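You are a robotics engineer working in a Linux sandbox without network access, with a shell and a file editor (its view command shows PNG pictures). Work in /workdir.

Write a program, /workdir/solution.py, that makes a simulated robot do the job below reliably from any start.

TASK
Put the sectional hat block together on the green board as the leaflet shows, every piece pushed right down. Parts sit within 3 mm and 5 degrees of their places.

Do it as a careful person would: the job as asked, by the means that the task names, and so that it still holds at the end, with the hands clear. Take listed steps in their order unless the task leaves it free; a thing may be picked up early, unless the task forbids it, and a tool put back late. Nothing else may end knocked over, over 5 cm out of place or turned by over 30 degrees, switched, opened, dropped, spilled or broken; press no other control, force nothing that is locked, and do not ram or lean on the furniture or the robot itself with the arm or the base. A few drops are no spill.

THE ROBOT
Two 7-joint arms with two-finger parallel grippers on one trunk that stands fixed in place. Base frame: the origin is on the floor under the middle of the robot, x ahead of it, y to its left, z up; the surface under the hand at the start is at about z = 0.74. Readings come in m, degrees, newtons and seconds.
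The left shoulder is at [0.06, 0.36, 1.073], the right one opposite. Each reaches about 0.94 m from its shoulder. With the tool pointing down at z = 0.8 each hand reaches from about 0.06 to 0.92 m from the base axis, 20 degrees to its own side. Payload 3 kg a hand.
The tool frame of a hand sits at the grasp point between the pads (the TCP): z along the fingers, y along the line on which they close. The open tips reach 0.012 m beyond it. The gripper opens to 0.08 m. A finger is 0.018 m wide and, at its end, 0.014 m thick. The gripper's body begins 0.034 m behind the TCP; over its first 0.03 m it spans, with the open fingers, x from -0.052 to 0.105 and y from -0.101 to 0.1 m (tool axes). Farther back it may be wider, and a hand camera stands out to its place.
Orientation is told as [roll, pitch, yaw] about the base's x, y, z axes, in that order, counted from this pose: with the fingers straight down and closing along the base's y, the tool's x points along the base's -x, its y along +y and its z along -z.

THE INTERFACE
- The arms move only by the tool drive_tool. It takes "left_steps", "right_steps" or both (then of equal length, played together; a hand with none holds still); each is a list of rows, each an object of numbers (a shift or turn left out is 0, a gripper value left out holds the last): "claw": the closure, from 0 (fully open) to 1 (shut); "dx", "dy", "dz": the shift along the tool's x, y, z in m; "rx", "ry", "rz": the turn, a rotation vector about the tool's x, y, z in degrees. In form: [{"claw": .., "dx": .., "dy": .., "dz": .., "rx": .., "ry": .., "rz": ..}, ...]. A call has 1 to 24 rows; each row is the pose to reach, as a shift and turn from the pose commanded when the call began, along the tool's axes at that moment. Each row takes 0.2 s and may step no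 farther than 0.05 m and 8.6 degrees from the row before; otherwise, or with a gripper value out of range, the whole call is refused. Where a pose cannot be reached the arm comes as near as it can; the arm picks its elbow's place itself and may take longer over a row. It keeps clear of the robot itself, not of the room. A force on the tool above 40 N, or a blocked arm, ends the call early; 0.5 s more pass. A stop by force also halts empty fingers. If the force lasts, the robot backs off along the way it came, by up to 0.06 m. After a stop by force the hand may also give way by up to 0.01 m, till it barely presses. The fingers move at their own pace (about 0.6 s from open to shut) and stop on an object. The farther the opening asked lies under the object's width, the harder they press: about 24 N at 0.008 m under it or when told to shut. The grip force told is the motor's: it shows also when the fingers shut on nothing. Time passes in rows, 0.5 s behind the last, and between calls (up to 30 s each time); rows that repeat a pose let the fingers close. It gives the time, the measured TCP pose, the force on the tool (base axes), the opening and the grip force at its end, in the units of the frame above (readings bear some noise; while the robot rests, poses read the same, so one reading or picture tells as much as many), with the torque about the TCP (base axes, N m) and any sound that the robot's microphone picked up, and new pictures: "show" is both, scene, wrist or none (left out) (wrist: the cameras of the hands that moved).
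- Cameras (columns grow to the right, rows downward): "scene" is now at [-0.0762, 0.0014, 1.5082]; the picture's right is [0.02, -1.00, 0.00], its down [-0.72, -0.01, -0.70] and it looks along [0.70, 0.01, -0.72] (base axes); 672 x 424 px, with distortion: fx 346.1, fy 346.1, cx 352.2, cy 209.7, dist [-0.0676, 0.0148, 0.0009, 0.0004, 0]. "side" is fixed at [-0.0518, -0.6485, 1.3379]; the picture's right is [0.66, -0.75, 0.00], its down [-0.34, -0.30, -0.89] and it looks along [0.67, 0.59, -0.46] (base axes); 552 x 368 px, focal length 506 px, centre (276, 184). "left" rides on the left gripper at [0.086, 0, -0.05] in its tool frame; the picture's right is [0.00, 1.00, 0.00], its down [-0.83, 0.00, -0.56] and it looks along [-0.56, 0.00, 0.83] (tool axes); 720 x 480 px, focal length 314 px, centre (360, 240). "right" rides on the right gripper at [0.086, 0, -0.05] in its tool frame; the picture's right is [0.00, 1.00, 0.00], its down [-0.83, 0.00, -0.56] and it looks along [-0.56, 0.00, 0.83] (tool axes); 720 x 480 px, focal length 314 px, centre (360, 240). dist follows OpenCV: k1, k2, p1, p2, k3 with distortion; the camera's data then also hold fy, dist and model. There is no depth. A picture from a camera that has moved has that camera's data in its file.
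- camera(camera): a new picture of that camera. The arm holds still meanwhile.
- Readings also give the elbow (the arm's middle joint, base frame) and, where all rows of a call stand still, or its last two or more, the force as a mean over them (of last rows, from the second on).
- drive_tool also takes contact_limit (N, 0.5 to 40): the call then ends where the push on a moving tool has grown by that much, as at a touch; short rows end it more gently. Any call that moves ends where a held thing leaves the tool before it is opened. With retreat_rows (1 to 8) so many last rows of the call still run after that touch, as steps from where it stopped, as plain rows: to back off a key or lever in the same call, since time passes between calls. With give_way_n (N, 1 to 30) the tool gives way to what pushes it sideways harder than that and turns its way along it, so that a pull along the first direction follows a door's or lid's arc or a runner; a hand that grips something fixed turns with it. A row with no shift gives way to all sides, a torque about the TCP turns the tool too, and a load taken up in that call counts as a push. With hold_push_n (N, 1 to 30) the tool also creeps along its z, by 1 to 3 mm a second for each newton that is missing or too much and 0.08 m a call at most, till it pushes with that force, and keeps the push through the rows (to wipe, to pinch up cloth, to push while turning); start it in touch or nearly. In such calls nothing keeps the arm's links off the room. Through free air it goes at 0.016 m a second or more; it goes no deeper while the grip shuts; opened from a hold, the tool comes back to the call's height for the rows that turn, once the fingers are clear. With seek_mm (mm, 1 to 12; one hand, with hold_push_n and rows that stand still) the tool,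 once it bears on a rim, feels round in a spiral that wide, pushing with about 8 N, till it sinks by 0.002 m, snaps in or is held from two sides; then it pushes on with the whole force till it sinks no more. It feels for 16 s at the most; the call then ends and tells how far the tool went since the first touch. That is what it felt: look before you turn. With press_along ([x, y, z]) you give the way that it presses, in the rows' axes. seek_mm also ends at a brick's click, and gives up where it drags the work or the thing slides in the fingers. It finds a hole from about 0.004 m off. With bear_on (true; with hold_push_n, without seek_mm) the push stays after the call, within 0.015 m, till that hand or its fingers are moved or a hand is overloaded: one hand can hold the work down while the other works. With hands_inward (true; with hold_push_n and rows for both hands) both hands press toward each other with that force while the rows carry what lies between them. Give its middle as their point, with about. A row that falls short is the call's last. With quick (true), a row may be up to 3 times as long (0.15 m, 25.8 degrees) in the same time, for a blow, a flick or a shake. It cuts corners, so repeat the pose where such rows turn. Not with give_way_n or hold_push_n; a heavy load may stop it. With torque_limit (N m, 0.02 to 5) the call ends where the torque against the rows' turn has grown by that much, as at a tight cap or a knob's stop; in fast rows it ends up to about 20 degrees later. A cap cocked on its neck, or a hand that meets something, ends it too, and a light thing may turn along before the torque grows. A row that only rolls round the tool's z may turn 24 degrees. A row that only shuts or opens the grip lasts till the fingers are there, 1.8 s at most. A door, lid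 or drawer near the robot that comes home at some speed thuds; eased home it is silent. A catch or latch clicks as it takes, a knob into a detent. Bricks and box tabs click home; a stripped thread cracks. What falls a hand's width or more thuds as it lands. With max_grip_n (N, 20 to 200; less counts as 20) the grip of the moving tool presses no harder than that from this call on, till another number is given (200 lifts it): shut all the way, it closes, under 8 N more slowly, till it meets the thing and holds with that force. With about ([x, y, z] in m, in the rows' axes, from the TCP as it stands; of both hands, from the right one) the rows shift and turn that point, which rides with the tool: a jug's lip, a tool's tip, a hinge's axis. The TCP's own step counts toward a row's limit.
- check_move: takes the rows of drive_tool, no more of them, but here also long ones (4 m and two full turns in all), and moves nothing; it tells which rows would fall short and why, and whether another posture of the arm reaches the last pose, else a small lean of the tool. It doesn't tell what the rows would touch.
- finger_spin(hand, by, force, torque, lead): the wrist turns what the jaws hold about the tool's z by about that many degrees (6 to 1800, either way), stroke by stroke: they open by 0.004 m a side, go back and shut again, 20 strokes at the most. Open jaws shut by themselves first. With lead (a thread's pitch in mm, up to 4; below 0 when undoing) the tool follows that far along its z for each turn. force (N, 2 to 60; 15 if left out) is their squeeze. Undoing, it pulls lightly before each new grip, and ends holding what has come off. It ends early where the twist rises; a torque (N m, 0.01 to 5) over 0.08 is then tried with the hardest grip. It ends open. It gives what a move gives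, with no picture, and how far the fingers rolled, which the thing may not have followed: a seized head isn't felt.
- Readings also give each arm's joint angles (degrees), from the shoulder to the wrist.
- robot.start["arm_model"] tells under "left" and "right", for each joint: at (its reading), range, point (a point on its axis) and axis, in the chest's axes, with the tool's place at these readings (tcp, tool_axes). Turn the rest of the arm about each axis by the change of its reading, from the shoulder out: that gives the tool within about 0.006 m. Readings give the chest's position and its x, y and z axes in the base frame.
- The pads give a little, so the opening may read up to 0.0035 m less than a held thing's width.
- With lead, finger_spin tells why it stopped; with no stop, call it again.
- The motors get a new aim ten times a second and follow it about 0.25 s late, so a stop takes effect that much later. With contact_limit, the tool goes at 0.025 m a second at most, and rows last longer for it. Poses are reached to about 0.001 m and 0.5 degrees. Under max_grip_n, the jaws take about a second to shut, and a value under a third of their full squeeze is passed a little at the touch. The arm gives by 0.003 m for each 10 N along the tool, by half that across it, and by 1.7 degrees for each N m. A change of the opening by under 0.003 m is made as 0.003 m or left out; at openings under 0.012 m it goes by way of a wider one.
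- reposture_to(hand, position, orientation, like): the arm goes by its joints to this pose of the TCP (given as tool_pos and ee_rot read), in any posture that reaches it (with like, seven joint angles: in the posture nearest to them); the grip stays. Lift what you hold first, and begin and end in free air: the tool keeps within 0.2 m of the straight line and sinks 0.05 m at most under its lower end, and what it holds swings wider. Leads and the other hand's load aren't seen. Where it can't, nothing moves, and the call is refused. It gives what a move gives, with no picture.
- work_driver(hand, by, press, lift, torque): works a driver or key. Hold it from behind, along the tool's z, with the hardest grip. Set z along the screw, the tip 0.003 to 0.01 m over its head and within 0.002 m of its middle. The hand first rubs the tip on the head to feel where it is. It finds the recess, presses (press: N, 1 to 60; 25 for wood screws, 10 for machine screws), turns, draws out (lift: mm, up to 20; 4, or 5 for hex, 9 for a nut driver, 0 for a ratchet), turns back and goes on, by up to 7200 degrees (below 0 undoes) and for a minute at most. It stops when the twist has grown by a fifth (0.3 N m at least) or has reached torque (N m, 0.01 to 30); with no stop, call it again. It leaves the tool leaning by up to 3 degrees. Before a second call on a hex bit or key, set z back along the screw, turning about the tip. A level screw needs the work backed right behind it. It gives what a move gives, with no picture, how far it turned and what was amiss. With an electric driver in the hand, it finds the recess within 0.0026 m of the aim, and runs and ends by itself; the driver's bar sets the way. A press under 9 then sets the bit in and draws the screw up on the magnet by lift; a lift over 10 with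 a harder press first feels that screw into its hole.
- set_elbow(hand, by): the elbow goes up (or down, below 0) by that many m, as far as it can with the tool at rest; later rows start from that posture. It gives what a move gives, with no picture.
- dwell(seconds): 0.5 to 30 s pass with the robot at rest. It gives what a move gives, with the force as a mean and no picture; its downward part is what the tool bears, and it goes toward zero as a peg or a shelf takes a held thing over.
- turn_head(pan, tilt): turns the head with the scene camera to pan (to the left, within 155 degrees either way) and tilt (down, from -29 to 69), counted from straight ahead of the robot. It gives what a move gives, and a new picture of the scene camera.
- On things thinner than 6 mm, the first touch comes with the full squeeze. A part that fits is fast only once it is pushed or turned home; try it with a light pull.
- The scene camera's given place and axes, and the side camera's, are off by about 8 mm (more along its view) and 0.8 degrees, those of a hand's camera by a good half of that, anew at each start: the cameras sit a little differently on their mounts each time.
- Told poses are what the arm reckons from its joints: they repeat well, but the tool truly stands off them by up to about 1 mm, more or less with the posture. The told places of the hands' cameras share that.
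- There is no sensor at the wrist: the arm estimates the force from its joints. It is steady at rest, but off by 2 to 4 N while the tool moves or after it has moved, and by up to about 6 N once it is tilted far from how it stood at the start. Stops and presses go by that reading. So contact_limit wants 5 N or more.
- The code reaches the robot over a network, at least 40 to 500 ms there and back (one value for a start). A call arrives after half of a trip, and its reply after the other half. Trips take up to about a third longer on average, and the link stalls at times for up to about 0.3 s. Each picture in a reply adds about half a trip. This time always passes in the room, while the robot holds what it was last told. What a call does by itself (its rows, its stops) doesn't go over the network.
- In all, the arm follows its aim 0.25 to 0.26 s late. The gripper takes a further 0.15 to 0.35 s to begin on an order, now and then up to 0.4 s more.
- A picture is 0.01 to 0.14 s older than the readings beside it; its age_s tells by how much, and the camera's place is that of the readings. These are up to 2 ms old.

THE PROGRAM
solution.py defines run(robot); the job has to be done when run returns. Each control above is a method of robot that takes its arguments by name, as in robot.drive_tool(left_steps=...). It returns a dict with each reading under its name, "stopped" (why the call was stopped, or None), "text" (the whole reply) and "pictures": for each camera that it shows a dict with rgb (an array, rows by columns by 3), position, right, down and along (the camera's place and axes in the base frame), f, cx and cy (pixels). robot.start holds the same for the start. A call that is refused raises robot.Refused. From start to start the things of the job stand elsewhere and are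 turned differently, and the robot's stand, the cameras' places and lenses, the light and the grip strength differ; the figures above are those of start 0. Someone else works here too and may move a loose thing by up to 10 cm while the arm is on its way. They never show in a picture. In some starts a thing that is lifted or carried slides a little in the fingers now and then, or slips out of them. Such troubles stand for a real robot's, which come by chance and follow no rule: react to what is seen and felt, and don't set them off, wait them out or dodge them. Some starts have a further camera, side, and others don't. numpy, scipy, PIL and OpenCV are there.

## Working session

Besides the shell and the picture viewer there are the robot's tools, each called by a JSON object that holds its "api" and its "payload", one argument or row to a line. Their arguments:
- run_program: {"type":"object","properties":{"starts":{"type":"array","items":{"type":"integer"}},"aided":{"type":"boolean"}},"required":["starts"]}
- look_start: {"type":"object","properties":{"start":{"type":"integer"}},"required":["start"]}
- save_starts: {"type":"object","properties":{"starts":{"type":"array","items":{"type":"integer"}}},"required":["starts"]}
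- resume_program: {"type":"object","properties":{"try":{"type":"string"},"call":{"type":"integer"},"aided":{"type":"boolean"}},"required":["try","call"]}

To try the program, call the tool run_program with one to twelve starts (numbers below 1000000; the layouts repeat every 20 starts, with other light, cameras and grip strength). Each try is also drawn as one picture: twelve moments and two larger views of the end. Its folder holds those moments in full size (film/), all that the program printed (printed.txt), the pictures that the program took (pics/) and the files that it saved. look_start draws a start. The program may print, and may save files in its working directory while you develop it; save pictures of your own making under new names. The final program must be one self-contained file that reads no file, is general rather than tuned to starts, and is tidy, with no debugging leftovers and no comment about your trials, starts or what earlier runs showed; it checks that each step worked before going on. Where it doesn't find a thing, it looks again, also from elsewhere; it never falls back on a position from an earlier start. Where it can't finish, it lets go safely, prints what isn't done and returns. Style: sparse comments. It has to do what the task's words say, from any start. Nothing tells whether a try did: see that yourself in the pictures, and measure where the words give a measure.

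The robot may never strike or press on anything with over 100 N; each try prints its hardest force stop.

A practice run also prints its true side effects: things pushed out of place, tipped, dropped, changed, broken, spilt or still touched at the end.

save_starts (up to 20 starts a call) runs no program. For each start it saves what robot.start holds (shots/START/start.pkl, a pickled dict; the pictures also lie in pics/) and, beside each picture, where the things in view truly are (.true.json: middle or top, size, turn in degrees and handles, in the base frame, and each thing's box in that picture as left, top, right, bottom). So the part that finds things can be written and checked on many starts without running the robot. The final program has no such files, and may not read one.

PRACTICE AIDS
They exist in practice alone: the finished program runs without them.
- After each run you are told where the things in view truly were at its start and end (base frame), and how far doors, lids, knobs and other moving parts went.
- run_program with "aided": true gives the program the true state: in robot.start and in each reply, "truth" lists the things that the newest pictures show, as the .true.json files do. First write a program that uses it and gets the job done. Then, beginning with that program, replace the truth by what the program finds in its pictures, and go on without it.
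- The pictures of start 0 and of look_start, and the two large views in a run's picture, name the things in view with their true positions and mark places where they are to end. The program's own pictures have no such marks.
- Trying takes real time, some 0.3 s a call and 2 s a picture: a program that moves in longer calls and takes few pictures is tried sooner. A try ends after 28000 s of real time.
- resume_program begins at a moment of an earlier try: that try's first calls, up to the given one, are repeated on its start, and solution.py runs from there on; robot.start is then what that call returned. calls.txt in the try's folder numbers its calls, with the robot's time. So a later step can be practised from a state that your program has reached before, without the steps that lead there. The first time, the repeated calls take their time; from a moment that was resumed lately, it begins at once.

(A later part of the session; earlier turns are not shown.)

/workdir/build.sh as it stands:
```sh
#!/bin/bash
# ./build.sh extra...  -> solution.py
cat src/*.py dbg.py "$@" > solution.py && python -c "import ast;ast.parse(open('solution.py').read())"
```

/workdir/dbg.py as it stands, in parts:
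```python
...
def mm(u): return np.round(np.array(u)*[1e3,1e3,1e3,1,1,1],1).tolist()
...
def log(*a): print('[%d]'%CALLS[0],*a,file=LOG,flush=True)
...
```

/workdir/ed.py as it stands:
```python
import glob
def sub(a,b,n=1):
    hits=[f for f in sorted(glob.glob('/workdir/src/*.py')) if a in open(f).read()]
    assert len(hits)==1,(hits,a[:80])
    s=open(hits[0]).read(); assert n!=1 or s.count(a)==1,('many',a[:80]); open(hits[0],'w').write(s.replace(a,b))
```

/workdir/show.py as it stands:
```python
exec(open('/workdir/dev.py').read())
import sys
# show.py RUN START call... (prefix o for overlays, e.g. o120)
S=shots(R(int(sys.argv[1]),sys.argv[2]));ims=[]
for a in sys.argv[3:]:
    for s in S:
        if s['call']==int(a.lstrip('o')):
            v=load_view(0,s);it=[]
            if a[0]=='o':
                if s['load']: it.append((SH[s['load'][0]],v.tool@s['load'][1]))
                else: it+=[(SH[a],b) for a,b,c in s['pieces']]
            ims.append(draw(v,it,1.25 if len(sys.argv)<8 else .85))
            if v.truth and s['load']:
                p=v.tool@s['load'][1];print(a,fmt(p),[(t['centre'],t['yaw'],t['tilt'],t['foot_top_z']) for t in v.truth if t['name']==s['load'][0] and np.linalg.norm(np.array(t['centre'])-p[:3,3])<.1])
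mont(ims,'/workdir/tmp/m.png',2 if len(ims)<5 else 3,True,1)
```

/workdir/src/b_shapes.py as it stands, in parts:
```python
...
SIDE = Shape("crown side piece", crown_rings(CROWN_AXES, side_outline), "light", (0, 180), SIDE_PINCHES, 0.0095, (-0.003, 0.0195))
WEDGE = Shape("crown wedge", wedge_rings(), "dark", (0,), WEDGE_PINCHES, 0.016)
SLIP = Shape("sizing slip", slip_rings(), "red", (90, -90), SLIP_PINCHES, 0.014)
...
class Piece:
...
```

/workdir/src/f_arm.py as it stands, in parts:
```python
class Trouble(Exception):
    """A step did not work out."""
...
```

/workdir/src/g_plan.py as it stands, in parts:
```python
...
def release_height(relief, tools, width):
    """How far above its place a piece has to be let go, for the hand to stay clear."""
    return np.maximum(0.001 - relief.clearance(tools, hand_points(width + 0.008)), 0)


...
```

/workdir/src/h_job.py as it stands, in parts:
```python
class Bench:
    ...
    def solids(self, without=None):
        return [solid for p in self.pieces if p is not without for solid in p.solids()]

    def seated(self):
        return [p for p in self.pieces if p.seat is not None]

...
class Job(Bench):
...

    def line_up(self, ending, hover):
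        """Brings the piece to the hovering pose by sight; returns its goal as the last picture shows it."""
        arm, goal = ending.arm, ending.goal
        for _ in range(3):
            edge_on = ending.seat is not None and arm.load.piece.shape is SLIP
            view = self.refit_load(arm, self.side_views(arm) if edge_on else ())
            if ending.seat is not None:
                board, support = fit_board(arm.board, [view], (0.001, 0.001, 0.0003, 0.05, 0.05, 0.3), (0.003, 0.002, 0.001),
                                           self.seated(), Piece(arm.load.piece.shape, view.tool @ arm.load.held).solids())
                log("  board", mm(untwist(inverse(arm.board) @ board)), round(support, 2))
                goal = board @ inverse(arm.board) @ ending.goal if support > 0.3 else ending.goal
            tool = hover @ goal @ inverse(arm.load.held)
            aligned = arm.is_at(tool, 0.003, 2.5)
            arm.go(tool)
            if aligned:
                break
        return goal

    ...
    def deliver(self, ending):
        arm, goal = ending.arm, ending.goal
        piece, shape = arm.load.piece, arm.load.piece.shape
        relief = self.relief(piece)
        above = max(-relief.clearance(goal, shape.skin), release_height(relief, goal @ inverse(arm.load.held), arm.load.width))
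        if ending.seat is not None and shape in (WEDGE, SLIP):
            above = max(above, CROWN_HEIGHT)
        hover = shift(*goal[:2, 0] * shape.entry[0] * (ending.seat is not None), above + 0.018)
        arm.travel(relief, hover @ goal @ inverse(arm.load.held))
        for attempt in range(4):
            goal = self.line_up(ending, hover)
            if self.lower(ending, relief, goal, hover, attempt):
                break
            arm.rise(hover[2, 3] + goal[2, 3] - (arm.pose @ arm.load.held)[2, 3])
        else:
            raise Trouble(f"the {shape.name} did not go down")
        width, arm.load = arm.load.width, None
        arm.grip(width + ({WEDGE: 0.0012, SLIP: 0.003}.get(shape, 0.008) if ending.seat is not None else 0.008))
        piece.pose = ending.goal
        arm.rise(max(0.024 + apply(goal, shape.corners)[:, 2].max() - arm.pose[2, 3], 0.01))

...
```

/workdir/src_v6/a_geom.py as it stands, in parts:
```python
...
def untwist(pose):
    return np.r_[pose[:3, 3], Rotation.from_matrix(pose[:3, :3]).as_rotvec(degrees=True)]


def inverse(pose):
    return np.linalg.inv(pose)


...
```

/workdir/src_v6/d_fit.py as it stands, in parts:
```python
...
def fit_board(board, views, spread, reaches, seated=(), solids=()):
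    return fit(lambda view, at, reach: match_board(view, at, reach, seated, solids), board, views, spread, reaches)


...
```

```bash
cd /workdir && cut -c1-210 runs/042_start129/log.txt | grep -v verify | head -90
```

```text
[205]    short: right hand out of reach, approached as far as the arm can: row 1
[212]   found crown end piece (433.1 -48.8 814.8) yaw -167.3 tilt -74.1 -164.0 0.85 none
[212] == crown end piece seat 90 right cost 31.8 G [0, 0, 12] ax 0 tool [54, -19, 14] skew 0 AIR (420.0 -37.0 870.0) yaw 0.0 tilt -90.0 0.0 from (433.1 -48.8 814.8) yaw -167.3 tilt -74.1 -164.0
[215]   pre [-0.3, 0.0, -0.1, 0.0, -0.0, 0.1] 0.93
[217]   pre [-0.2, -0.0, 0.0, 0.0, -0.0, 0.1] 0.93
[222]   shut [0.5, -0.3, -0.2, -0.1, -0.1, 0.0] 0.87 0.058
[225]    short: right hand out of reach, approached as far as the arm can: row 1
[226]   held [0.2, -0.0, 0.2, -0.1, -0.5, 0.1] 0.64 [0.2, -0.0, 0.2, -0.1, -0.5, 0.1] 0.64 
[226]   hand over 8.2 gap 18.2 [-90. -66.  -0.]
[228]    short: left hand out of reach, approached as far as the arm can: row 1
[230]   pre [0.7, 0.1, 1.3, 0.1, -0.2, -0.2] 0.66
[235]   shut [0.2, -0.1, 0.1, -0.0, 0.1, -0.1] 0.6 0.0577
[239]    short: right hand out of reach, approached as far as the arm can: row 1
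[240]   held [-0.0, -0.0, 0.0, 0.1, 0.1, 0.1] 0.57 [-0.0, -0.0, 0.0, 0.1, 0.1, 0.1] 0.57 
[243]    short: left hand out of reach, approached as far as the arm can: row 1
[248]    stop: stopped in row 19 (left hand): the held thing left the tool; the commanded pose is now the measured one
[249] TROUBLE the crown end piece slipped out of the fingers 
[252]    short: left hand out of reach, approached as far as the arm can: row 1
[263]   found crown end piece (523.5 383.9 740.0) yaw 87.5 tilt -0.0 -0.0 0.85 none
[263] == crown end piece seat 90 left cost 0.2 G [0, 0, 52] ax 0 tool [-2, 0, 0] skew 0  from (523.5 383.9 740.0) yaw 87.5 tilt -0.0 -0.0
[266]   pre [0.2, 0.1, 0.2, 0.0, -0.0, 0.0] 0.96
[268]   pre [0.3, 0.1, -0.0, -0.0, -0.0, 0.0] 0.96
[273]   shut [0.5, -0.0, -0.2, -0.0, 0.0, -0.1] 0.92 0.058
[276]   held [0.0, 0.0, 0.0, -0.1, 0.1, 0.0] 0.85 [0.0, 0.0, 0.0, -0.1, 0.1, 0.0] 0.85 
[276]   board [0.7, -0.6, -0.2, 0.0, 0.0, 0.1] 0.37
[278]   down early 0.0 [1.0, 0.3, 0.1, 0.0, -0.1, 0.2] F [-2.2, 1.6, 1.7] open 58.0 t 624
[284]   press 0.7 F [-2.8, 0.4, 8.8] open 0.0 t 635
[287]   inspect [-0.2, -0.2, 0.2, -0.0, -0.0, 0.1] 0.65
[287] == crown end piece seat -90 right cost 0.2 G [0, 0, 52] ax 0 tool [13, 0, 0] skew 0  from (615.0 -235.7 740.2) yaw -76.5 tilt 0.0 -0.0
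[290]    short: right hand out of reach, approached as far as the arm can: row 1
[292]   pre [-0.0, -0.3, 0.1, -0.0, -0.0, -0.1] 0.92
[294]   pre [0.1, -0.2, -0.0, 0.0, 0.0, -0.0] 0.86
[299]   shut [0.3, -0.2, -0.5, 0.0, -0.0, -0.1] 0.85 0.058
[302]   held [0.0, -0.0, 0.0, -0.0, 0.1, -0.0] 0.77 [0.0, -0.0, 0.0, -0.0, 0.1, -0.0] 0.77 
[302]   board [1.0, 0.7, -0.3, 0.0, -0.0, 0.2] 0.46
[304]    stop: stopped in row 15 (right hand): the force on the tool changed by as much as was asked; the commanded pose now lies on the row's line, as far along as 
[304]   down early 0.0 [1.0, -0.5, 12.0, -0.3, -0.2, 0.0] F [-0.3, -2.1, 0.0] open 58.0 t 675
[306]   held [0.0, 0.0, 0.0, -0.0, -0.0, -0.0] 0.76 [0.0, 0.0, 0.0, -0.0, -0.0, -0.0] 0.76 
[306]   board [0.7, 0.9, -0.1, 0.0, -0.0, 0.2] 0.45
[308]   held [0.0, -0.0, 0.0, -0.0, -0.0, 0.0] 0.79 [0.0, -0.0, 0.0, -0.0, -0.0, 0.0] 0.79 
[308]   board [0.9, 0.4, -0.4, 0.0, -0.0, 0.2] 0.46
[310]    stop: stopped in row 15 (right hand): the force on the tool changed by as much as was asked; the commanded pose now lies on the row's line, as far along as 
[310]   down early 0.0 [0.3, -0.0, 12.6, -0.2, 0.3, -0.4] F [-0.5, 0.1, -1.9] open 58.0 t 685
[311]    stop: stopped in row 2 (right hand): it sank and bears again, or is held from two sides; the commanded pose is now the measured one
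[311]    text: ['the right tool went since the first touch: [-0.0014, 0.0001, -0.0121]']
[311]   down early 0.0 [0.3, -1.3, 0.4, 0.1, -0.0, -0.3] F [0.1, 0.9, -3.9] open 58.0 t 688
[317]   press -0.0 F [-2.6, -0.3, 6.0] open 0.0 t 700
[320]   inspect [-0.2, 0.2, 0.1, 0.0, -0.0, -0.0] 0.71
[320] == crown side piece seat 0 right cost 2.2 G [2, -8, 57] ax 0 tool [88, 12, 0] skew 0  from (759.8 -286.0 739.9) yaw -2.1 tilt -0.0 -0.0
[322]    short: right hand out of reach, approached as far as the arm can: row 1
[324]   pre [0.2, -0.9, 0.0, 0.0, -0.0, 0.2] 0.93
[326]   pre [0.1, -0.8, -0.1, 0.0, -0.0, 0.1] 0.92
[331]   shut [-0.0, 0.3, -0.2, 0.2, -0.1, 0.1] 0.84 0.0512
[335]    stop: stopped in row 22 (right hand): the force on the tool passed its limit at 40 N (the readings are from after the stop); the commanded pose is now the m
[335] TROUBLE the right hand did not get through: stopped in row 22 (right hand): the force on the tool passed its limit at 40 N (the readings are from after the stop); the commanded pose is now the measured on
[338]   held [-0.0, 0.2, 0.3, 0.0, 0.1, 0.1] 0.06 [-9.7, -0.3, 18.1, 0.2, 48.1, -1.4] 0.85 SLID
[340]   held [-0.6, -0.1, -0.3, 0.4, 3.6, -0.7] 0.71 [-1.0, -0.3, 0.1, -0.3, 4.6, -1.3] 0.8 SLID
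[342]   held [-0.0, -0.1, 0.0, -0.1, 0.1, -0.1] 0.72 [-0.0, -0.2, 0.0, -0.6, 0.1, -0.2] 0.73 
[348]    short: right hand out of reach, approached as far as the arm can: row 1
[359]   found crown side piece (470.4 69.6 739.8) yaw 1.3 tilt 0.0 -0.0 0.81 none
[359] == crown side piece seat 0 left cost 0.0 G [2, 0, 52] ax 0 tool [-89, 0, 0] skew 0  from (470.4 69.6 739.8) yaw 1.3 tilt 0.0 -0.0
[362]   pre [0.1, 0.5, 0.1, -0.0, 0.0, 0.3] 0.95
[364]   pre [0.1, 0.4, 0.1, -0.0, 0.0, 0.2] 0.96
[369]   shut [-0.2, -0.4, -0.1, -0.1, 0.4, -0.3] 0.89 0.0515
[372]   held [0.0, -0.0, 0.1, 0.1, 0.1, 0.2] 0.66 [0.0, -0.1, 0.0, 0.2, 0.1, 0.4] 0.66 
[372]   board [-0.3, 0.2, -0.2, -0.0, -0.0, 0.1] 0.4
[374]   down early 0.0 [0.3, 0.1, 0.5, -0.0, -0.1, -0.0] F [-0.6, -0.7, 2.1] open 51.5 t 833
[380]   press 0.8 F [-2.5, 0.0, 8.5] open 0.0 t 844
[383]   inspect [-0.1, 0.7, 0.0, -0.0, -0.0, 0.4] 0.49
[383] == crown side piece seat 180 right cost 3.1 G [2, 8, 52] ax 0 tool [-80, 6, 1] skew 0  from (760.9 -119.6 740.1) yaw 10.3 tilt 0.0 -0.0
[387]   pre [0.1, -0.3, 0.1, 0.0, -0.0, -0.0] 0.88
[389]   pre [0.1, -0.1, -0.1, -0.0, -0.0, -0.2] 0.88
[394]   shut [-0.5, 0.0, -0.2, 0.0, -0.0, -0.1] 0.84 0.0515
[397]    short: right hand out of reach, approached as far as the arm can: row 1
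[399]    short: right hand out of reach, approached as far as the arm can: row 1
[401]   held [-0.1, -0.0, 0.1, -0.0, 0.0, 0.3] 0.7 [-0.1, -0.0, 0.1, -0.0, 0.0, 0.3] 0.7 
[401]   board [0.3, -0.3, 0.1, -0.0, 0.0, -0.0] 0.33
[403]   down early 0.0 [-0.7, 0.1, -0.0, -0.1, 0.1, 0.1] F [-0.4, -1.6, 0.5] open 51.5 t 900
[409]   press 0.3 F [-2.1, -1.8, 5.2] open 0.0 t 911
[412]   inspect [-0.6, 0.2, 0.0, -0.0, -0.0, 0.5] 0.56
[412] == crown wedge seat 0 right cost 4.3 G [0, 0, 74] ax 1 tool [115, -5, -3] skew 0  from (749.2 -206.7 739.7) yaw 114.6 tilt -0.0 -0.0
[415]   pre [0.2, 0.2, -0.1, -0.0, 0.0, -0.1] 0.76
[417]   pre [0.3, 0.1, -0.5, -0.0, 0.0, -0.0] 0.64
[422]   shut [0.5, 0.4, 0.1, -0.2, -0.1, 0.9] 0.47 0.0453
[425]    short: right hand out of reach, approached as far as the arm can: row 1
[427]   held [0.2, -0.2, 0.3, -0.2, -0.2, 0.6] 0.73 [0.2, -0.2, 0.3, -0.2, -0.2, 0.9] 0.73 
[427]   board [-0.1, 0.3, -0.0, -0.0, -0.0, 0.1] 0.42
[429]   down early 14.6 [1.0, -0.1, 14.2, 0.2, -0.3, 0.1] F [1.3, -0.6, 0.3] open 45.3 t 950
[435]   press 0.5 F [-2.5, -1.2, 6.1] open 0.0 t 960
[438]    short: right hand out of reach, approached as far as the arm can: row 1
```

```bash
cd /workdir && awk '$1>=329 && $1<=345' runs/042_start129/joints.txt; python show.py 42 129 331 338 320 383
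```

```text
329 drive r [762, -295, 797] [0, -12, 88] [-4, 48, 9, 89, 7, 43, -92] el [351, -369, 1221]
330 drive r [762, -295, 797] [0, -12, 88] [-4, 48, 9, 89, 7, 43, -92] el [351, -369, 1221]
332 drive r [761, -296, 1001] [0, -12, 88] [-6, 31, 11, 86, 7, 63, -88] el [294, -369, 1301]
333 drive r [628, -211, 817] [0, -12, 88] [0, 30, 13, 120, 11, 29, -86] el [287, -341, 1307]
335 drive r [735, 74, 880] [-1, -13, 90] [24, 58, 12, 60, 0, 56, -61] el [338, -220, 1173]
336 drive r [736, 73, 910] [-1, -13, 90] [23, 56, 13, 60, 0, 58, -61] el [334, -223, 1185]
337 drive r [474, 61, 818] [0, -12, 90] [27, 30, 17, 124, 2, 20, -50] el [250, -237, 1309]
339 drive r [472, 40, 814] [3, -60, 86] [-34, 75, 63, 136, 0, -9, -91] el [362, -474, 1121]
341 drive r [473, 40, 815] [5, -64, 84] [-37, 80, 64, 136, -2, -9, -93] el [359, -491, 1090]
343 drive r [473, 40, 815] [5, -64, 84] [-37, 80, 64, 136, -2, -9, -93] el [359, -490, 1091]
344 drive r [472, 40, 822] [5, -64, 83] [-37, 80, 65, 136, -2, -9, -93] el [358, -493, 1093]
345 drive r [472, 40, 822] [5, -64, 83] [-37, 80, 65, 136, -2, -10, -93] el [358, -493, 1092]
```

View /workdir/tmp/m.png

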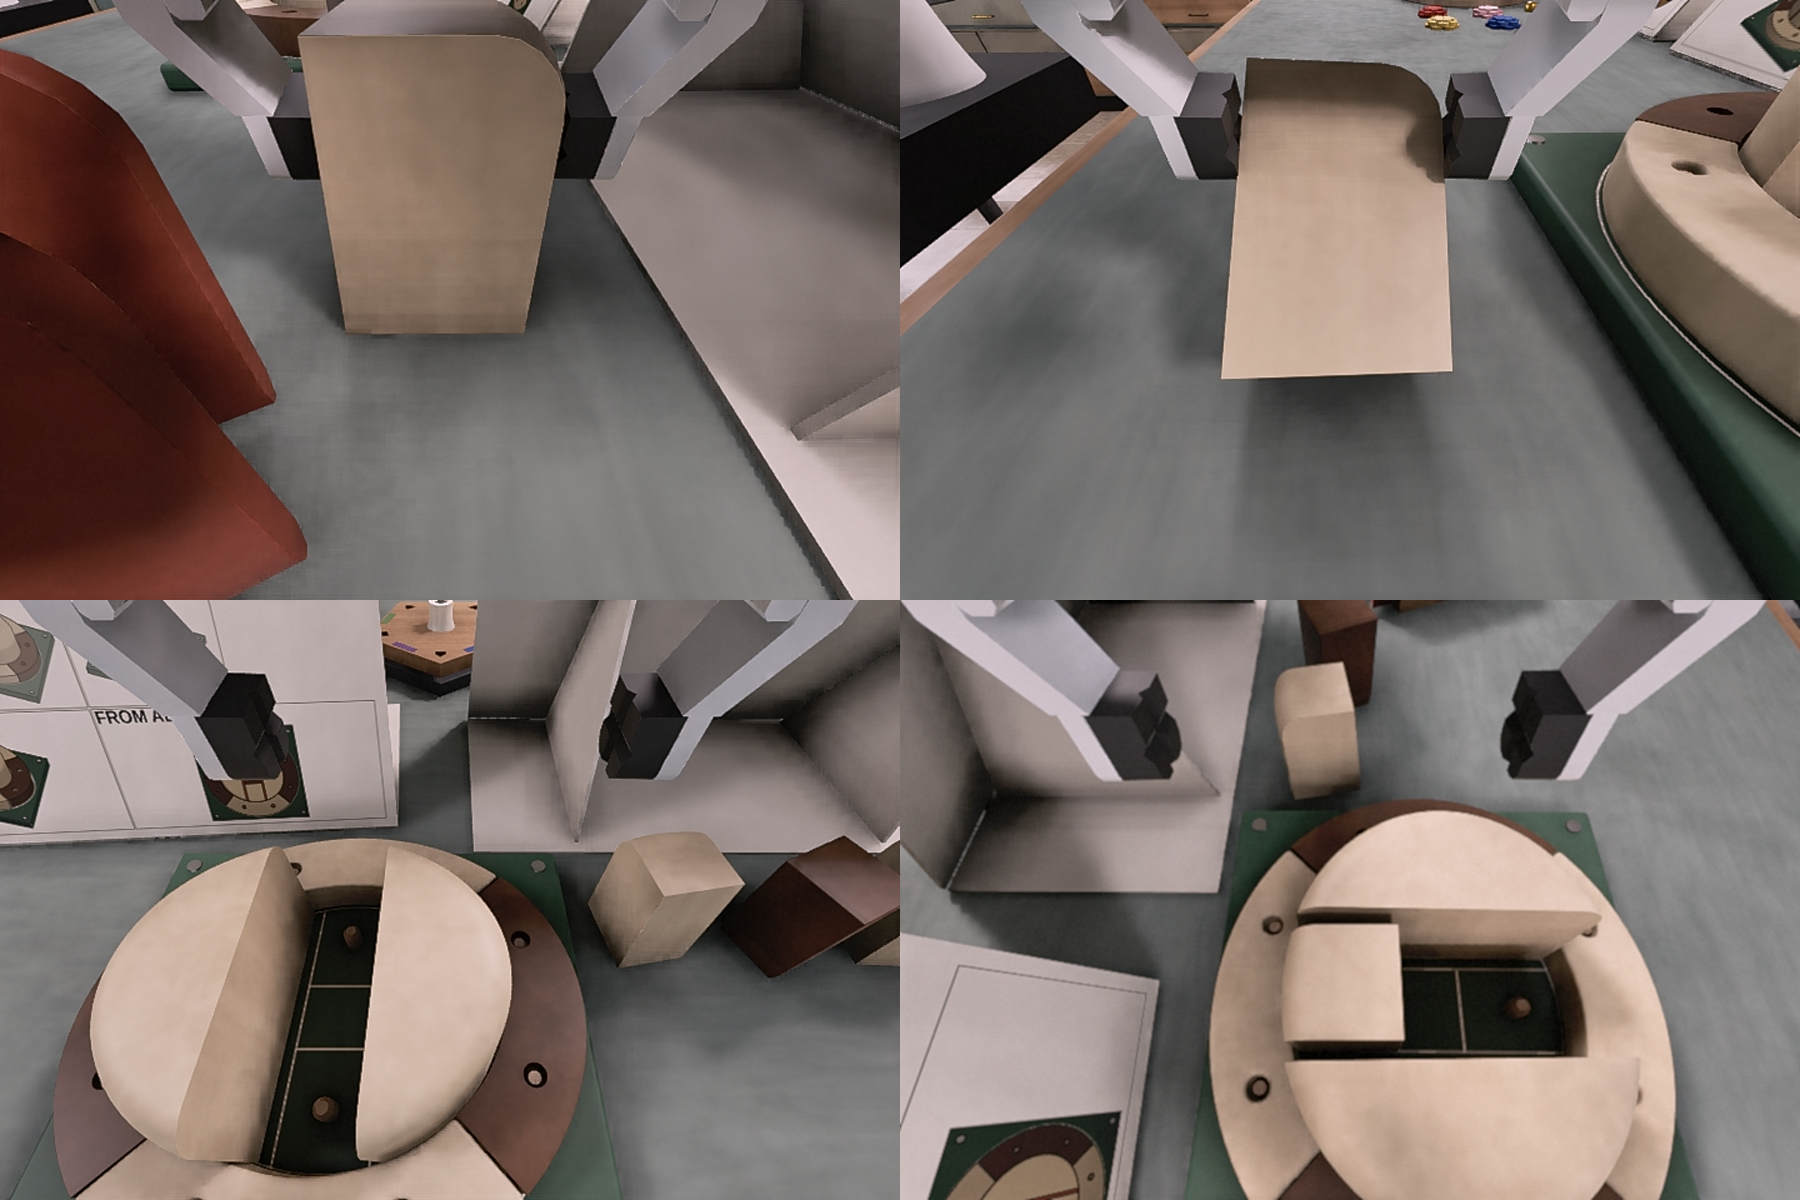

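```bash
cd /workdir && cat > e9.py <<'EOF'
from ed import sub
sub("shape in (WEDGE, SLIP):\n            above","shape in (SIDE, WEDGE, SLIP):\n            above")
sub('''    def line_up(self, ending, hover):''','''    def line_up(self, ending, relief, hover):''')
sub('''goal = self.line_up(ending, hover)''','''goal = self.line_up(ending, relief, hover)''')
sub('''            if ending.seat is not None:
                board, support = fit_board(arm.board, [view], (0.001, 0.001, 0.0003, 0.05, 0.05, 0.3), (0.003, 0.002, 0.001),
                                           self.seated(), Piece(arm.load.piece.shape, view.tool @ arm.load.held).solids())
                log("  board", mm(untwist(inverse(arm.board) @ board)), round(support, 2))
                goal = board @ inverse(arm.board) @ ending.goal if support > 0.3 else ending.goal
            tool = hover @ goal @ inverse(arm.load.held)
''','''            _, held, width = arm.load
            if ending.seat is not None:
                board, support = fit_board(arm.board, [view], (0.001, 0.001, 0.0003, 0.05, 0.05, 0.3), (0.003, 0.002, 0.001),
                                           self.seated(), Piece(shape, view.tool @ held).solids())
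                log("  board", mm(untwist(inverse(arm.board) @ board)), round(support, 2))
                goal = board @ inverse(arm.board) @ ending.goal if support > 0.3 else ending.goal
            tool = hover @ goal @ inverse(held)
            if release_height(relief, tool, width) > 0:
                raise Trouble(f"the {shape.name} sits askew in the fingers")
''')
sub('''        arm, goal = ending.arm, ending.goal
        for _ in range(3):
            edge_on = ending.seat is not None and arm.load.piece.shape is SLIP
''','''        arm, goal, shape = ending.arm, ending.goal, ending.arm.load.piece.shape
        for _ in range(3):
            edge_on = ending.seat is not None and shape is SLIP
''')
EOF
PYTHONPATH=. python e9.py; sed -i 's/^SEED=1/SEED=2/' inject.py; ./build.sh aid.py inject.py
```

```text
(no output)
```

{"api": "run_program", "payload": {
  "starts": [130,131,132,133,135,136]
}}

```text
start 130: the program ran to its end; ended at 1164 s after 477 calls; force stops 0; side effects: none; picture: runs/043_start130/film.png
truly, at the start (base frame, m): long brim piece middle [0.648, 0.064, 0.752], turned 1.0 degrees; short brim piece middle [0.64, 0.15, 0.752], turned 90.0 degrees; crown end piece middle [0.533, -0.335, 0.777], turned -80.0 degrees; crown side piece middle [0.719, -0.349, 0.777], turned -103.0 degrees; sizing slip middle [0.502, -0.526, 0.782], turned -68.0 degrees; long brim piece middle [0.609, 0.243, 0.752], turned 2.0 degrees; short brim piece middle [0.586, 0.334, 0.752], turned -88.0 degrees; crown end piece middle [0.629, -0.427, 0.777], turned -86.0 degrees; crown side piece middle [0.68, -0.507, 0.777], turned -69.0 degrees; sizing slip middle [0.515, -0.559, 0.782], turned -68.0 degrees; crown wedge middle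 [0.716, -0.596, 0.777], turned 87.0 degrees; slip holder middle [0.509, -0.542, 0.751], turned -68.0 degrees
truly, at the end (base frame, m): long brim piece middle [0.556, -0.13, 0.77], turned 90.0 degrees; short brim piece middle [0.642, -0.227, 0.77], turned -90.0 degrees; crown end piece middle [0.499, -0.317, 0.769], turned 14.0 degrees; crown side piece middle [0.719, -0.349, 0.777], turned -103.0 degrees; sizing slip middle [0.502, -0.526, 0.782], turned -68.0 degrees; long brim piece middle [0.727, -0.13, 0.77], turned -90.0 degrees; short brim piece middle [0.642, -0.033, 0.77], turned 90.0 degrees; crown end piece middle [0.63, -0.431, 0.777], turned -85.0 degrees; crown side piece middle [0.68, -0.507, 0.777], turned -69.0 degrees; sizing slip middle [0.515, -0.559, 0.782], turned -68.0 degrees; crown wedge middle [0.716, -0.596, 0.777], turned 87.0 degrees; slip holder middle [0.509, -0.542, 0.751], turned -68.0 degrees; red felt flower middle [0.555, 0.515, 0.746], turned -90.0 degrees; yellow felt flower middle [0.555, 0.43, 0.746], turned -67.0 degrees; pink felt flower middle [0.64, 0.515, 0.746], turned -44.0 degrees; blue felt flower middle [0.64, 0.43, 0.746], turned -21.0 degrees
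Looking again: the crown end piece slipped out of the fingers.
Looking again: the left hand did not get through: out of reach.
Looking again: the left hand did not get through: out of reach.
Looking again: the left hand did not get through: out of reach.
Looking again: the left hand did not get through: out of reach.
Looking again: the left hand did not get through: out of reach.
Looking again: the left hand did not get through: out of reach.
Looking again: the left hand did not get through: out of reach.
Looking again: the left hand did not get through: out of reach.
Looking again: the left hand did not get through: out of reach.
Looking again: the left hand did not get through: out of reach.
Looking again: the left hand did not get through: out of reach.
Stopped: the left hand did not get through: out of reach.
Not in place: crown end piece, crown end piece, crown side piece, crown side piece, crown wedge, sizing slip, sizing slip.

start 131: the program ran to its end; ended at 1482 s after 693 calls; force stops 0; side effects: none; picture: runs/043_start131/film.png
truly, at the start (base frame, m): long brim piece middle [0.69, 0.17, 0.752], turned 0.0 degrees; short brim piece middle [0.69, 0.25, 0.752], turned 90.0 degrees; crown end piece middle [0.642, -0.231, 0.777], turned -86.0 degrees; crown side piece middle [0.777, -0.264, 0.777], turned -93.0 degrees; sizing slip middle [0.621, -0.417, 0.782], turned -82.0 degrees; long brim piece middle [0.69, 0.33, 0.752], turned 0.0 degrees; short brim piece middle [0.631, 0.414, 0.752], turned 91.0 degrees; crown end piece middle [0.498, -0.334, 0.777], turned 86.0 degrees; crown side piece middle [0.708, -0.338, 0.777], turned -155.0 degrees; sizing slip middle [0.626, -0.452, 0.782], turned -82.0 degrees; crown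 wedge middle [0.655, -0.521, 0.777], turned 146.0 degrees; slip holder middle [0.624, -0.434, 0.751], turned -82.0 degrees
truly, at the end (base frame, m): long brim piece middle [0.778, -0.03, 0.77], turned 90.0 degrees; short brim piece middle [0.692, 0.067, 0.77], turned 90.0 degrees; crown end piece middle [0.692, 0.03, 0.795], turned 90.0 degrees; crown side piece middle [0.739, -0.029, 0.795], turned -90.0 degrees; sizing slip middle [0.691, -0.003, 0.795], turned 90.0 degrees; long brim piece middle [0.606, -0.03, 0.77], turned 90.0 degrees; short brim piece middle [0.692, -0.127, 0.77], turned -90.0 degrees; crown end piece middle [0.692, -0.089, 0.795], turned -90.0 degrees; crown side piece middle [0.645, -0.029, 0.795], turned 90.0 degrees; sizing slip middle [0.691, -0.056, 0.795], turned -90.0 degrees; crown wedge middle [0.691, -0.029, 0.795], turned 90.0 degrees; yellow felt flower middle [0.605, 0.53, 0.746], turned -67.0 degrees; slip holder middle [0.624, -0.434, 0.751], turned -82.0 degrees; red felt flower middle [0.605, 0.615, 0.746], turned -90.0 degrees; blue felt flower middle [0.69, 0.53, 0.746], turned -21.0 degrees; pink felt flower middle [0.69, 0.615, 0.746], turned -44.0 degrees
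Looking again: the long brim piece slipped out of the fingers.
Looking again: the long brim piece is no longer in its place.
Looking again: the short brim piece slipped out of the fingers.
Looking again: the crown side piece slipped out of the fingers.
Looking again: the crown wedge slipped out of the fingers.
Looking again: the sizing slip slipped out of the fingers.
Looking again: the sizing slip slipped out of the fingers.
The hat block is together.

start 132: the program ran to its end; ended at 1505 s after 680 calls; force stops 0; side effects: none; picture: runs/043_start132/film.png
truly, at the start (base frame, m): long brim piece middle [0.727, 0.217, 0.752], turned 0.0 degrees; short brim piece middle [0.69, 0.3, 0.752], turned 90.0 degrees; crown end piece middle [0.616, -0.177, 0.777], turned -98.0 degrees; crown side piece middle [0.766, -0.197, 0.777], turned -120.0 degrees; sizing slip middle [0.622, -0.356, 0.782], turned -73.0 degrees; long brim piece middle [0.674, 0.386, 0.752], turned -4.0 degrees; short brim piece middle [0.731, 0.491, 0.752], turned 94.0 degrees; crown end piece middle [0.587, -0.281, 0.777], turned -92.0 degrees; crown side piece middle [0.759, -0.331, 0.777], turned -64.0 degrees; sizing slip middle [0.632, -0.39, 0.782], turned -73.0 degrees; crown wedge middle [0.774, -0.417, 0.777], turned 118.0 degrees; slip holder middle [0.627, -0.373, 0.751], turned -73.0 degrees; leaflet middle [0.94, 0.228, 0.873], turned -87.0 degrees
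truly, at the end (base frame, m): long brim piece middle [0.606, 0.02, 0.77], turned 90.0 degrees; short brim piece middle [0.692, -0.077, 0.77], turned -90.0 degrees; crown end piece middle [0.692, -0.039, 0.795], turned -90.0 degrees; crown side piece middle [0.739, 0.02, 0.795], turned -90.0 degrees; sizing slip middle [0.694, 0.047, 0.795], turned 90.0 degrees; long brim piece middle [0.777, 0.02, 0.77], turned -90.0 degrees; short brim piece middle [0.693, 0.117, 0.77], turned 90.0 degrees; crown end piece middle [0.692, 0.079, 0.795], turned 90.0 degrees; crown side piece middle [0.645, 0.021, 0.795], turned 90.0 degrees; sizing slip middle [0.69, -0.006, 0.795], turned -90.0 degrees; crown wedge middle [0.692, 0.02, 0.795], turned 90.0 degrees; yellow felt flower middle [0.605, 0.58, 0.746], turned -67.0 degrees; slip holder middle [0.627, -0.373, 0.751], turned -73.0 degrees; red felt flower middle [0.605, 0.665, 0.746], turned -90.0 degrees; blue felt flower middle [0.69, 0.58, 0.746], turned -21.0 degrees
truly, parts that move: iron heat dial turns from 0 (shut) to 270 (open) degrees: 0 at the start, 0 to 0 on the way, 0 at the end
Looking again: the long brim piece slipped out of the fingers.
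Looking again: the crown end piece slipped out of the fingers.
Looking again: the crown side piece slipped out of the fingers.
Looking again: the crown wedge slipped out of the fingers.
Looking again: the left hand did not get through: out of reach.
Looking again: the sizing slip slipped out of the fingers.
The hat block is together.

start 133: the program ran to its end; ended at 1029 s after 499 calls; force stops 0; side effects: none; picture: runs/043_start133/film.png
truly, at the start (base frame, m): long brim piece middle [0.647, 0.215, 0.752], turned 4.0 degrees; short brim piece middle [0.69, 0.3, 0.752], turned 90.0 degrees; crown end piece middle [0.61, -0.18, 0.777], turned -89.0 degrees; crown side piece middle [0.771, -0.182, 0.777], turned -59.0 degrees; sizing slip middle [0.66, -0.376, 0.782], turned -117.0 degrees; long brim piece middle [0.69, 0.38, 0.752], turned 0.0 degrees; short brim piece middle [0.651, 0.478, 0.752], turned 81.0 degrees; crown end piece middle [0.625, -0.262, 0.777], turned 85.0 degrees; crown side piece middle [0.782, -0.423, 0.777], turned -15.0 degrees; sizing slip middle [0.644, -0.408, 0.782], turned -117.0 degrees; crown wedge middle [0.775, -0.275, 0.777], turned 26.0 degrees; slip holder middle [0.652, -0.392, 0.751], turned -117.0 degrees; leaflet middle [0.926, -0.27, 0.873], turned 90.0 degrees
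truly, at the end (base frame, m): long brim piece middle [0.606, 0.02, 0.77], turned 90.0 degrees; short brim piece middle [0.692, 0.117, 0.77], turned 90.0 degrees; crown end piece middle [0.692, -0.04, 0.795], turned -90.0 degrees; crown side piece middle [0.739, 0.02, 0.795], turned -90.0 degrees; sizing slip middle [0.693, -0.007, 0.795], turned -90.0 degrees; long brim piece middle [0.777, 0.02, 0.77], turned -90.0 degrees; short brim piece middle [0.692, -0.077, 0.77], turned -90.0 degrees; crown end piece middle [0.693, 0.079, 0.795], turned 90.0 degrees; crown side piece middle [0.645, 0.019, 0.795], turned 90.0 degrees; sizing slip middle [0.691, 0.046, 0.795], turned 90.0 degrees; crown wedge middle [0.692, 0.02, 0.795], turned 90.0 degrees; yellow felt flower middle [0.605, 0.58, 0.746], turned -67.0 degrees; slip holder middle [0.652, -0.392, 0.751], turned -117.0 degrees; red felt flower middle [0.605, 0.665, 0.746], turned -90.0 degrees; blue felt flower middle [0.69, 0.58, 0.746], turned -21.0 degrees
truly, parts that move: iron heat dial turns from 0 (shut) to 270 (open) degrees: 0 at the start, 0 to 0 on the way, 0 at the end
Looking again: the crown end piece slipped out of the fingers.
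Looking again: the crown side piece slipped out of the fingers.
Looking again: the sizing slip slipped out of the fingers.
The hat block is together.

start 135: the program ran to its end; ended at 1286 s after 630 calls; force stops 0; side effects: none; picture: runs/043_start135/film.png
truly, at the start (base frame, m): long brim piece middle [0.733, 0.213, 0.752], turned -2.0 degrees; short brim piece middle [0.74, 0.3, 0.752], turned 90.0 degrees; crown end piece middle [0.639, -0.178, 0.777], turned -111.0 degrees; crown side piece middle [0.789, -0.177, 0.777], turned -71.0 degrees; sizing slip middle [0.715, -0.402, 0.782], turned -67.0 degrees; long brim piece middle [0.74, 0.38, 0.752], turned 0.0 degrees; short brim piece middle [0.637, 0.478, 0.752], turned 81.0 degrees; crown end piece middle [0.64, -0.287, 0.777], turned -91.0 degrees; crown side piece middle [0.825, -0.355, 0.777], turned -90.0 degrees; sizing slip middle [0.729, -0.435, 0.782], turned -67.0 degrees; crown wedge middle [0.757, -0.287, 0.777], turned -73.0 degrees; leaflet middle [0.991, 0.217, 0.873], turned -93.0 degrees
truly, at the end (base frame, m): long brim piece middle [0.656, 0.02, 0.77], turned 90.0 degrees; short brim piece middle [0.742, -0.077, 0.77], turned -90.0 degrees; crown end piece middle [0.743, 0.079, 0.795], turned 90.0 degrees; crown side piece middle [0.695, 0.02, 0.795], turned 90.0 degrees; sizing slip middle [0.741, 0.046, 0.795], turned 90.0 degrees; long brim piece middle [0.827, 0.02, 0.77], turned -90.0 degrees; short brim piece middle [0.742, 0.117, 0.77], turned 90.0 degrees; crown end piece middle [0.742, -0.04, 0.795], turned -90.0 degrees; crown side piece middle [0.789, 0.02, 0.795], turned -90.0 degrees; sizing slip middle [0.74, -0.006, 0.795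], turned -90.0 degrees; crown wedge middle [0.742, 0.02, 0.795], turned -90.0 degrees; yellow felt flower middle [0.655, 0.58, 0.746], turned -67.0 degrees; red felt flower middle [0.655, 0.665, 0.746], turned -90.0 degrees
truly, parts that move: iron heat dial turns from 0 (shut) to 270 (open) degrees: 0 at the start, 0 to 0 on the way, 0 at the end
Looking again: the long brim piece slipped out of the fingers.
Looking again: the short brim piece slipped out of the fingers.
Looking again: the short brim piece slipped out of the fingers.
Looking again: the crown side piece slipped out of the fingers.
Looking again: the crown wedge slipped out of the fingers.
Looking again: the sizing slip slipped out of the fingers.
The hat block is together.

start 136: the program ran to its end; ended at 1190 s after 558 calls; force stops 0; side effects: none; picture: runs/043_start136/film.png
truly, at the start (base frame, m): long brim piece middle [0.604, 0.111, 0.752], turned 1.0 degrees; short brim piece middle [0.59, 0.2, 0.752], turned 90.0 degrees; crown end piece middle [0.491, -0.292, 0.777], turned -97.0 degrees; crown side piece middle [0.672, -0.328, 0.777], turned -110.0 degrees; sizing slip middle [0.461, -0.442, 0.782], turned -88.0 degrees; long brim piece middle [0.594, 0.296, 0.752], turned 3.0 degrees; short brim piece middle [0.63, 0.389, 0.752], turned 87.0 degrees; crown end piece middle [0.522, -0.382, 0.777], turned -90.0 degrees; crown side piece middle [0.607, -0.496, 0.777], turned -110.0 degrees; sizing slip middle [0.462, -0.478, 0.782], turned -88.0 degrees; crown wedge middle [0.433, -0.553, 0.777], turned 3.0 degrees; slip holder middle [0.462, -0.46, 0.751], turned -88.0 degrees; leaflet middle [0.826, -0.37, 0.873], turned 90.0 degrees
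truly, at the end (base frame, m): long brim piece middle [0.506, -0.08, 0.77], turned 90.0 degrees; short brim piece middle [0.593, -0.177, 0.77], turned -90.0 degrees; crown end piece middle [0.592, -0.139, 0.795], turned -90.0 degrees; crown side piece middle [0.639, -0.081, 0.795], turned -90.0 degrees; sizing slip middle [0.593, -0.107, 0.795], turned -90.0 degrees; long brim piece middle [0.678, -0.08, 0.77], turned -90.0 degrees; short brim piece middle [0.593, 0.017, 0.77], turned 90.0 degrees; crown end piece middle [0.592, -0.021, 0.795], turned 90.0 degrees; crown side piece middle [0.545, -0.081, 0.795], turned 90.0 degrees; sizing slip middle [0.591, -0.054, 0.795], turned 90.0 degrees; crown wedge middle [0.593, -0.081, 0.795], turned 90.0 degrees; slip holder middle [0.462, -0.46, 0.751], turned -88.0 degrees; yellow felt flower middle [0.505, 0.48, 0.746], turned -67.0 degrees; red felt flower middle [0.505, 0.565, 0.746], turned -90.0 degrees; blue felt flower middle [0.59, 0.48, 0.746], turned -21.0 degrees; pink felt flower middle [0.59, 0.565, 0.746], turned -44.0 degrees
Looking again: the long brim piece slipped out of the fingers.
Looking again: the short brim piece slipped out of the fingers.
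Looking again: the crown side piece slipped out of the fingers.
Looking again: the sizing slip slipped out of the fingers.
The hat block is together.
```

```bash
cd /workdir && sed -n '/INJECT crown end/,$p' runs/043_start130/log.txt | cut -c1-230 | head -50; grep -n "go failed\|did not get" -B6 runs/043_start132/log.txt | cut -c1-230; grep face runs/043*/log.txt | cut -c1-200
```

```text
[173] INJECT crown end piece (594.9 -258.2 802.0) yaw -89.7 tilt 0.0 0.0
[176] TROUBLE the crown end piece slipped out of the fingers 
[186]   forget crown end piece (627.6 -426.4 740.4) yaw -85.8 tilt -0.0 -0.0
[186]   found crown end piece (555.0 -320.7 769.0) yaw -66.8 tilt -8.1 89.6 0.91 none
[186]   found crown end piece (629.1 -430.5 739.9) yaw -84.6 tilt 0.0 0.0 0.83 none
[186] == drag crown end piece right [-0.087  0.05   0.   ] 0.0 from (555.0 -320.7 769.0) yaw -66.8 tilt -8.1 89.6
[189]    stop: stopped in row 11 (right hand): the force on the tool changed by as much as was asked; the commanded pose now lies on the row's line, as far along as 
[189]   touch 0.6 F [0.2, 0.0, 1.9] open 0.0 t 395
[190]   dragged [0.8, 98.1, 0.2, 0.3, -0.2, 0.4] F [3.6, -6.4, 7.4] open 0.0 t 400
[200]    short: right hand out of reach, approached as far as the arm can: row 1
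[203]    short: right hand out of reach, approached as far as the arm can: row 1
[204]   found crown end piece (489.3 -280.7 769.0) yaw -70.5 tilt 8.1 89.6 0.93 none
[204] == crown end piece seat -90 left cost 45.7 G [-19, -30, 37] ax 2 tool [-166, 7, -28] skew 0 AIR (442.7 22.8 828.1) yaw -107.2 tilt 0.0 45.0 from (489.3 -280.7 769.0) yaw -70.5 tilt 8.1 89.6
[207]    short: left hand out of reach, approached as far as the arm can: row 14 (row 14: the arm would meet the other arm; short by 0.011 m and 2.0 degrees)
[208]    short: left hand out of reach, approached as far as the arm can: row 1
[209]    short: left hand out of reach, approached as far as the arm can: row 1 (row 1: the arm would meet the other arm; short by 0.023 m and 4.0 degrees)
[210]    short: left hand out of reach, approached as far as the arm can: row 1
[211]    short: left hand out of reach, approached as far as the arm can: row 1 (row 1: the arm would meet the other arm; short by 0.023 m and 4.0 degrees)
[212]    short: left hand out of reach, approached as far as the arm can: row 1
[213]    short: left hand out of reach, approached as far as the arm can: row 1 (row 1: the arm would meet the other arm; short by 0.023 m and 4.0 degrees)
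[214]    short: left hand out of reach, approached as far as the arm can: row 1
[214] TROUBLE the left hand did not get through: out of reach 
[226]   found crown end piece (489.2 -280.9 769.4) yaw -70.6 tilt 8.1 89.6 0.91 none
[226] == crown end piece seat -90 left cost 48.8 G [-11, -40, 37] ax 2 tool [-166, 7, -28] skew 0 AIR (443.7 25.6 828.9) yaw -105.3 tilt -4.7 43.8 from (489.2 -280.9 769.4) yaw -70.6 tilt 8.1 89.6
[229]    short: left hand out of reach, approached as far as the arm can: row 14 (row 14: the arm would meet the other arm; short by 0.012 m and 2.0 degrees)
[230]    short: left hand out of reach, approached as far as the arm can: row 1
[231]    short: left hand out of reach, approached as far as the arm can: row 5 (row 5: the arm would meet the other arm; short by 0.01 m and 0.0 degrees)
[232]    short: left hand out of reach, approached as far as the arm can: row 1
[233]    short: left hand out of reach, approached as far as the arm can: row 1 (row 1: the arm would meet the other arm; short by 0.011 m and 0.0 degrees)
[234]    short: left hand out of reach, approached as far as the arm can: row 1
[235]    short: left hand out of reach, approached as far as the arm can: row 1 (row 1: the arm would meet the other arm; short by 0.011 m and 0.0 degrees)
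[236]    short: left hand out of reach, approached as far as the arm can: row 1
[236] TROUBLE the left hand did not get through: out of reach 
[237]    short: left hand out of reach, approached as far as the arm can: row 1 (row 1: the arm would meet the other arm; short by 0.012 m and 0.0 degrees)
[238]    short: left hand out of reach, approached as far as the arm can: row 1
[239]    short: left hand out of reach, approached as far as the arm can: row 1 (row 1: the arm would meet the other arm; short by 0.012 m and 0.0 degrees)
[240]    short: left hand out of reach, approached as far as the arm can: row 1
[241]    short: left hand out of reach, approached as far as the arm can: row 1 (row 1: the arm would meet the other arm; short by 0.012 m and 0.0 degrees)
[242]    short: left hand out of reach, approached as far as the arm can: row 1
[243]    short: left hand out of reach, approached as far as the arm can: row 1 (row 1: the arm would meet the other arm; short by 0.012 m and 0.0 degrees)
[244]    short: left hand out of reach, approached as far as the arm can: row 1
[245]    short: left hand out of reach, approached as far as the arm can: row 4 (row 4: the arm would meet the other arm; short by 0.004 m and 0.0 degrees)
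[246]    short: left hand out of reach, approached as far as the arm can: row 1 (row 1: the arm would meet the other arm; short by 0.017 m and 1.0 degrees)
[247]    short: left hand out of reach, approached as far as the arm can: row 1 (row 1: the arm would meet the other arm; short by 0.017 m and 1.0 degrees)
[258]   found crown end piece (489.0 -281.0 769.1) yaw -70.6 tilt 8.1 89.6 0.87 none
[258] == crown end piece seat -90 left cost 48.8 G [-11, -40, 37] ax 2 tool [-166, 7, -28] skew 0 AIR (443.7 25.6 828.9) yaw -105.3 tilt -4.7 43.8 from (489.0 -281.0 769.1) yaw -70.6 tilt 8.1 89.6
[261]    short: left hand out of reach, approached as far as the arm can: row 1
[262]    short: left hand out of reach, approached as far as the arm can: row 7 (row 7: the arm would meet the other arm; short by 0.019 m and 4.0 degrees)
[263]    short: left hand out of reach, approached as far as the arm can: row 1
[264]    short: left hand out of reach, approached as far as the arm can: row 1 (row 1: the arm would meet the other arm; short by 0.01 m and 2.0 degrees)
147-[458]    short: left hand out of reach, approached as far as the arm can: row 4 (row 4: joint 1 at its end (1 is at the shoulder); short by 0.006 m and 0.0 degrees)
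148-[459]    short: left hand out of reach, approached as far as the arm can: row 1
149-[460]    short: left hand out of reach, approached as far as the arm can: row 4 (row 4: joint 1 at its end (1 is at the shoulder); short by 0.006 m and 0.0 degrees)
150-[461]    short: left hand out of reach, approached as far as the arm can: row 1
151-[462]    short: left hand out of reach, approached as far as the arm can: row 4 (row 4: joint 1 at its end (1 is at the shoulder); short by 0.006 m and 0.0 degrees)
152-[463]    short: left hand out of reach, approached as far as the arm can: row 1
153:[463] TROUBLE the left hand did not get through: out of reach 
runs/043_start131/log.txt:[504]   face [np.float64(0.89), np.float64(0.71)] [[0.0, -0.9, -0.0], [-0.3, 0.6, -0.0]]
runs/043_start131/log.txt:[524]   face [np.float64(0.92), np.float64(0.73)] [[0.3, -0.5, -0.6], [0.1, 1.0, -0.5]]
runs/043_start131/log.txt:[544]   face [np.float64(0.98), np.float64(0.78)] [[0.1, -0.7, -0.5], [0.0, 0.9, -0.5]]
runs/043_start131/log.txt:[596]   face [np.float64(0.96), np.float64(0.81)] [[0.1, -0.6, 0.1], [0.0, 0.9, 0.1]]
runs/043_start132/log.txt:[587]   face [np.float64(0.91), np.float64(0.81)] [[-0.6, -0.0, 1.3], [-0.6, 1.5, 1.3]]
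runs/043_start132/log.txt:[607]   face [np.float64(0.94), np.float64(0.8)] [[0.5, 0.1, 0.0], [0.3, 1.6, 0.0]]
runs/043_start133/log.txt:[399]   face [np.float64(0.97), np.float64(0.81)] [[0.2, 0.1, -0.2], [0.1, 1.7, -0.2]]
runs/043_start135/log.txt:[544]   face [np.float64(0.85), np.float64(0.7)] [[-0.2, 0.6, -0.6], [-0.0, -1.0, -0.6]]
runs/043_start135/log.txt:[568]   face [np.float64(0.94), np.float64(0.79)] [[0.1, 0.9, 0.5], [0.0, -0.6, 0.5]]
runs/043_start136/log.txt:[493]   face [np.float64(0.99), np.float64(0.8)] [[-0.1, 0.5, 0.3], [-0.5, -1.0, 0.3]]
```

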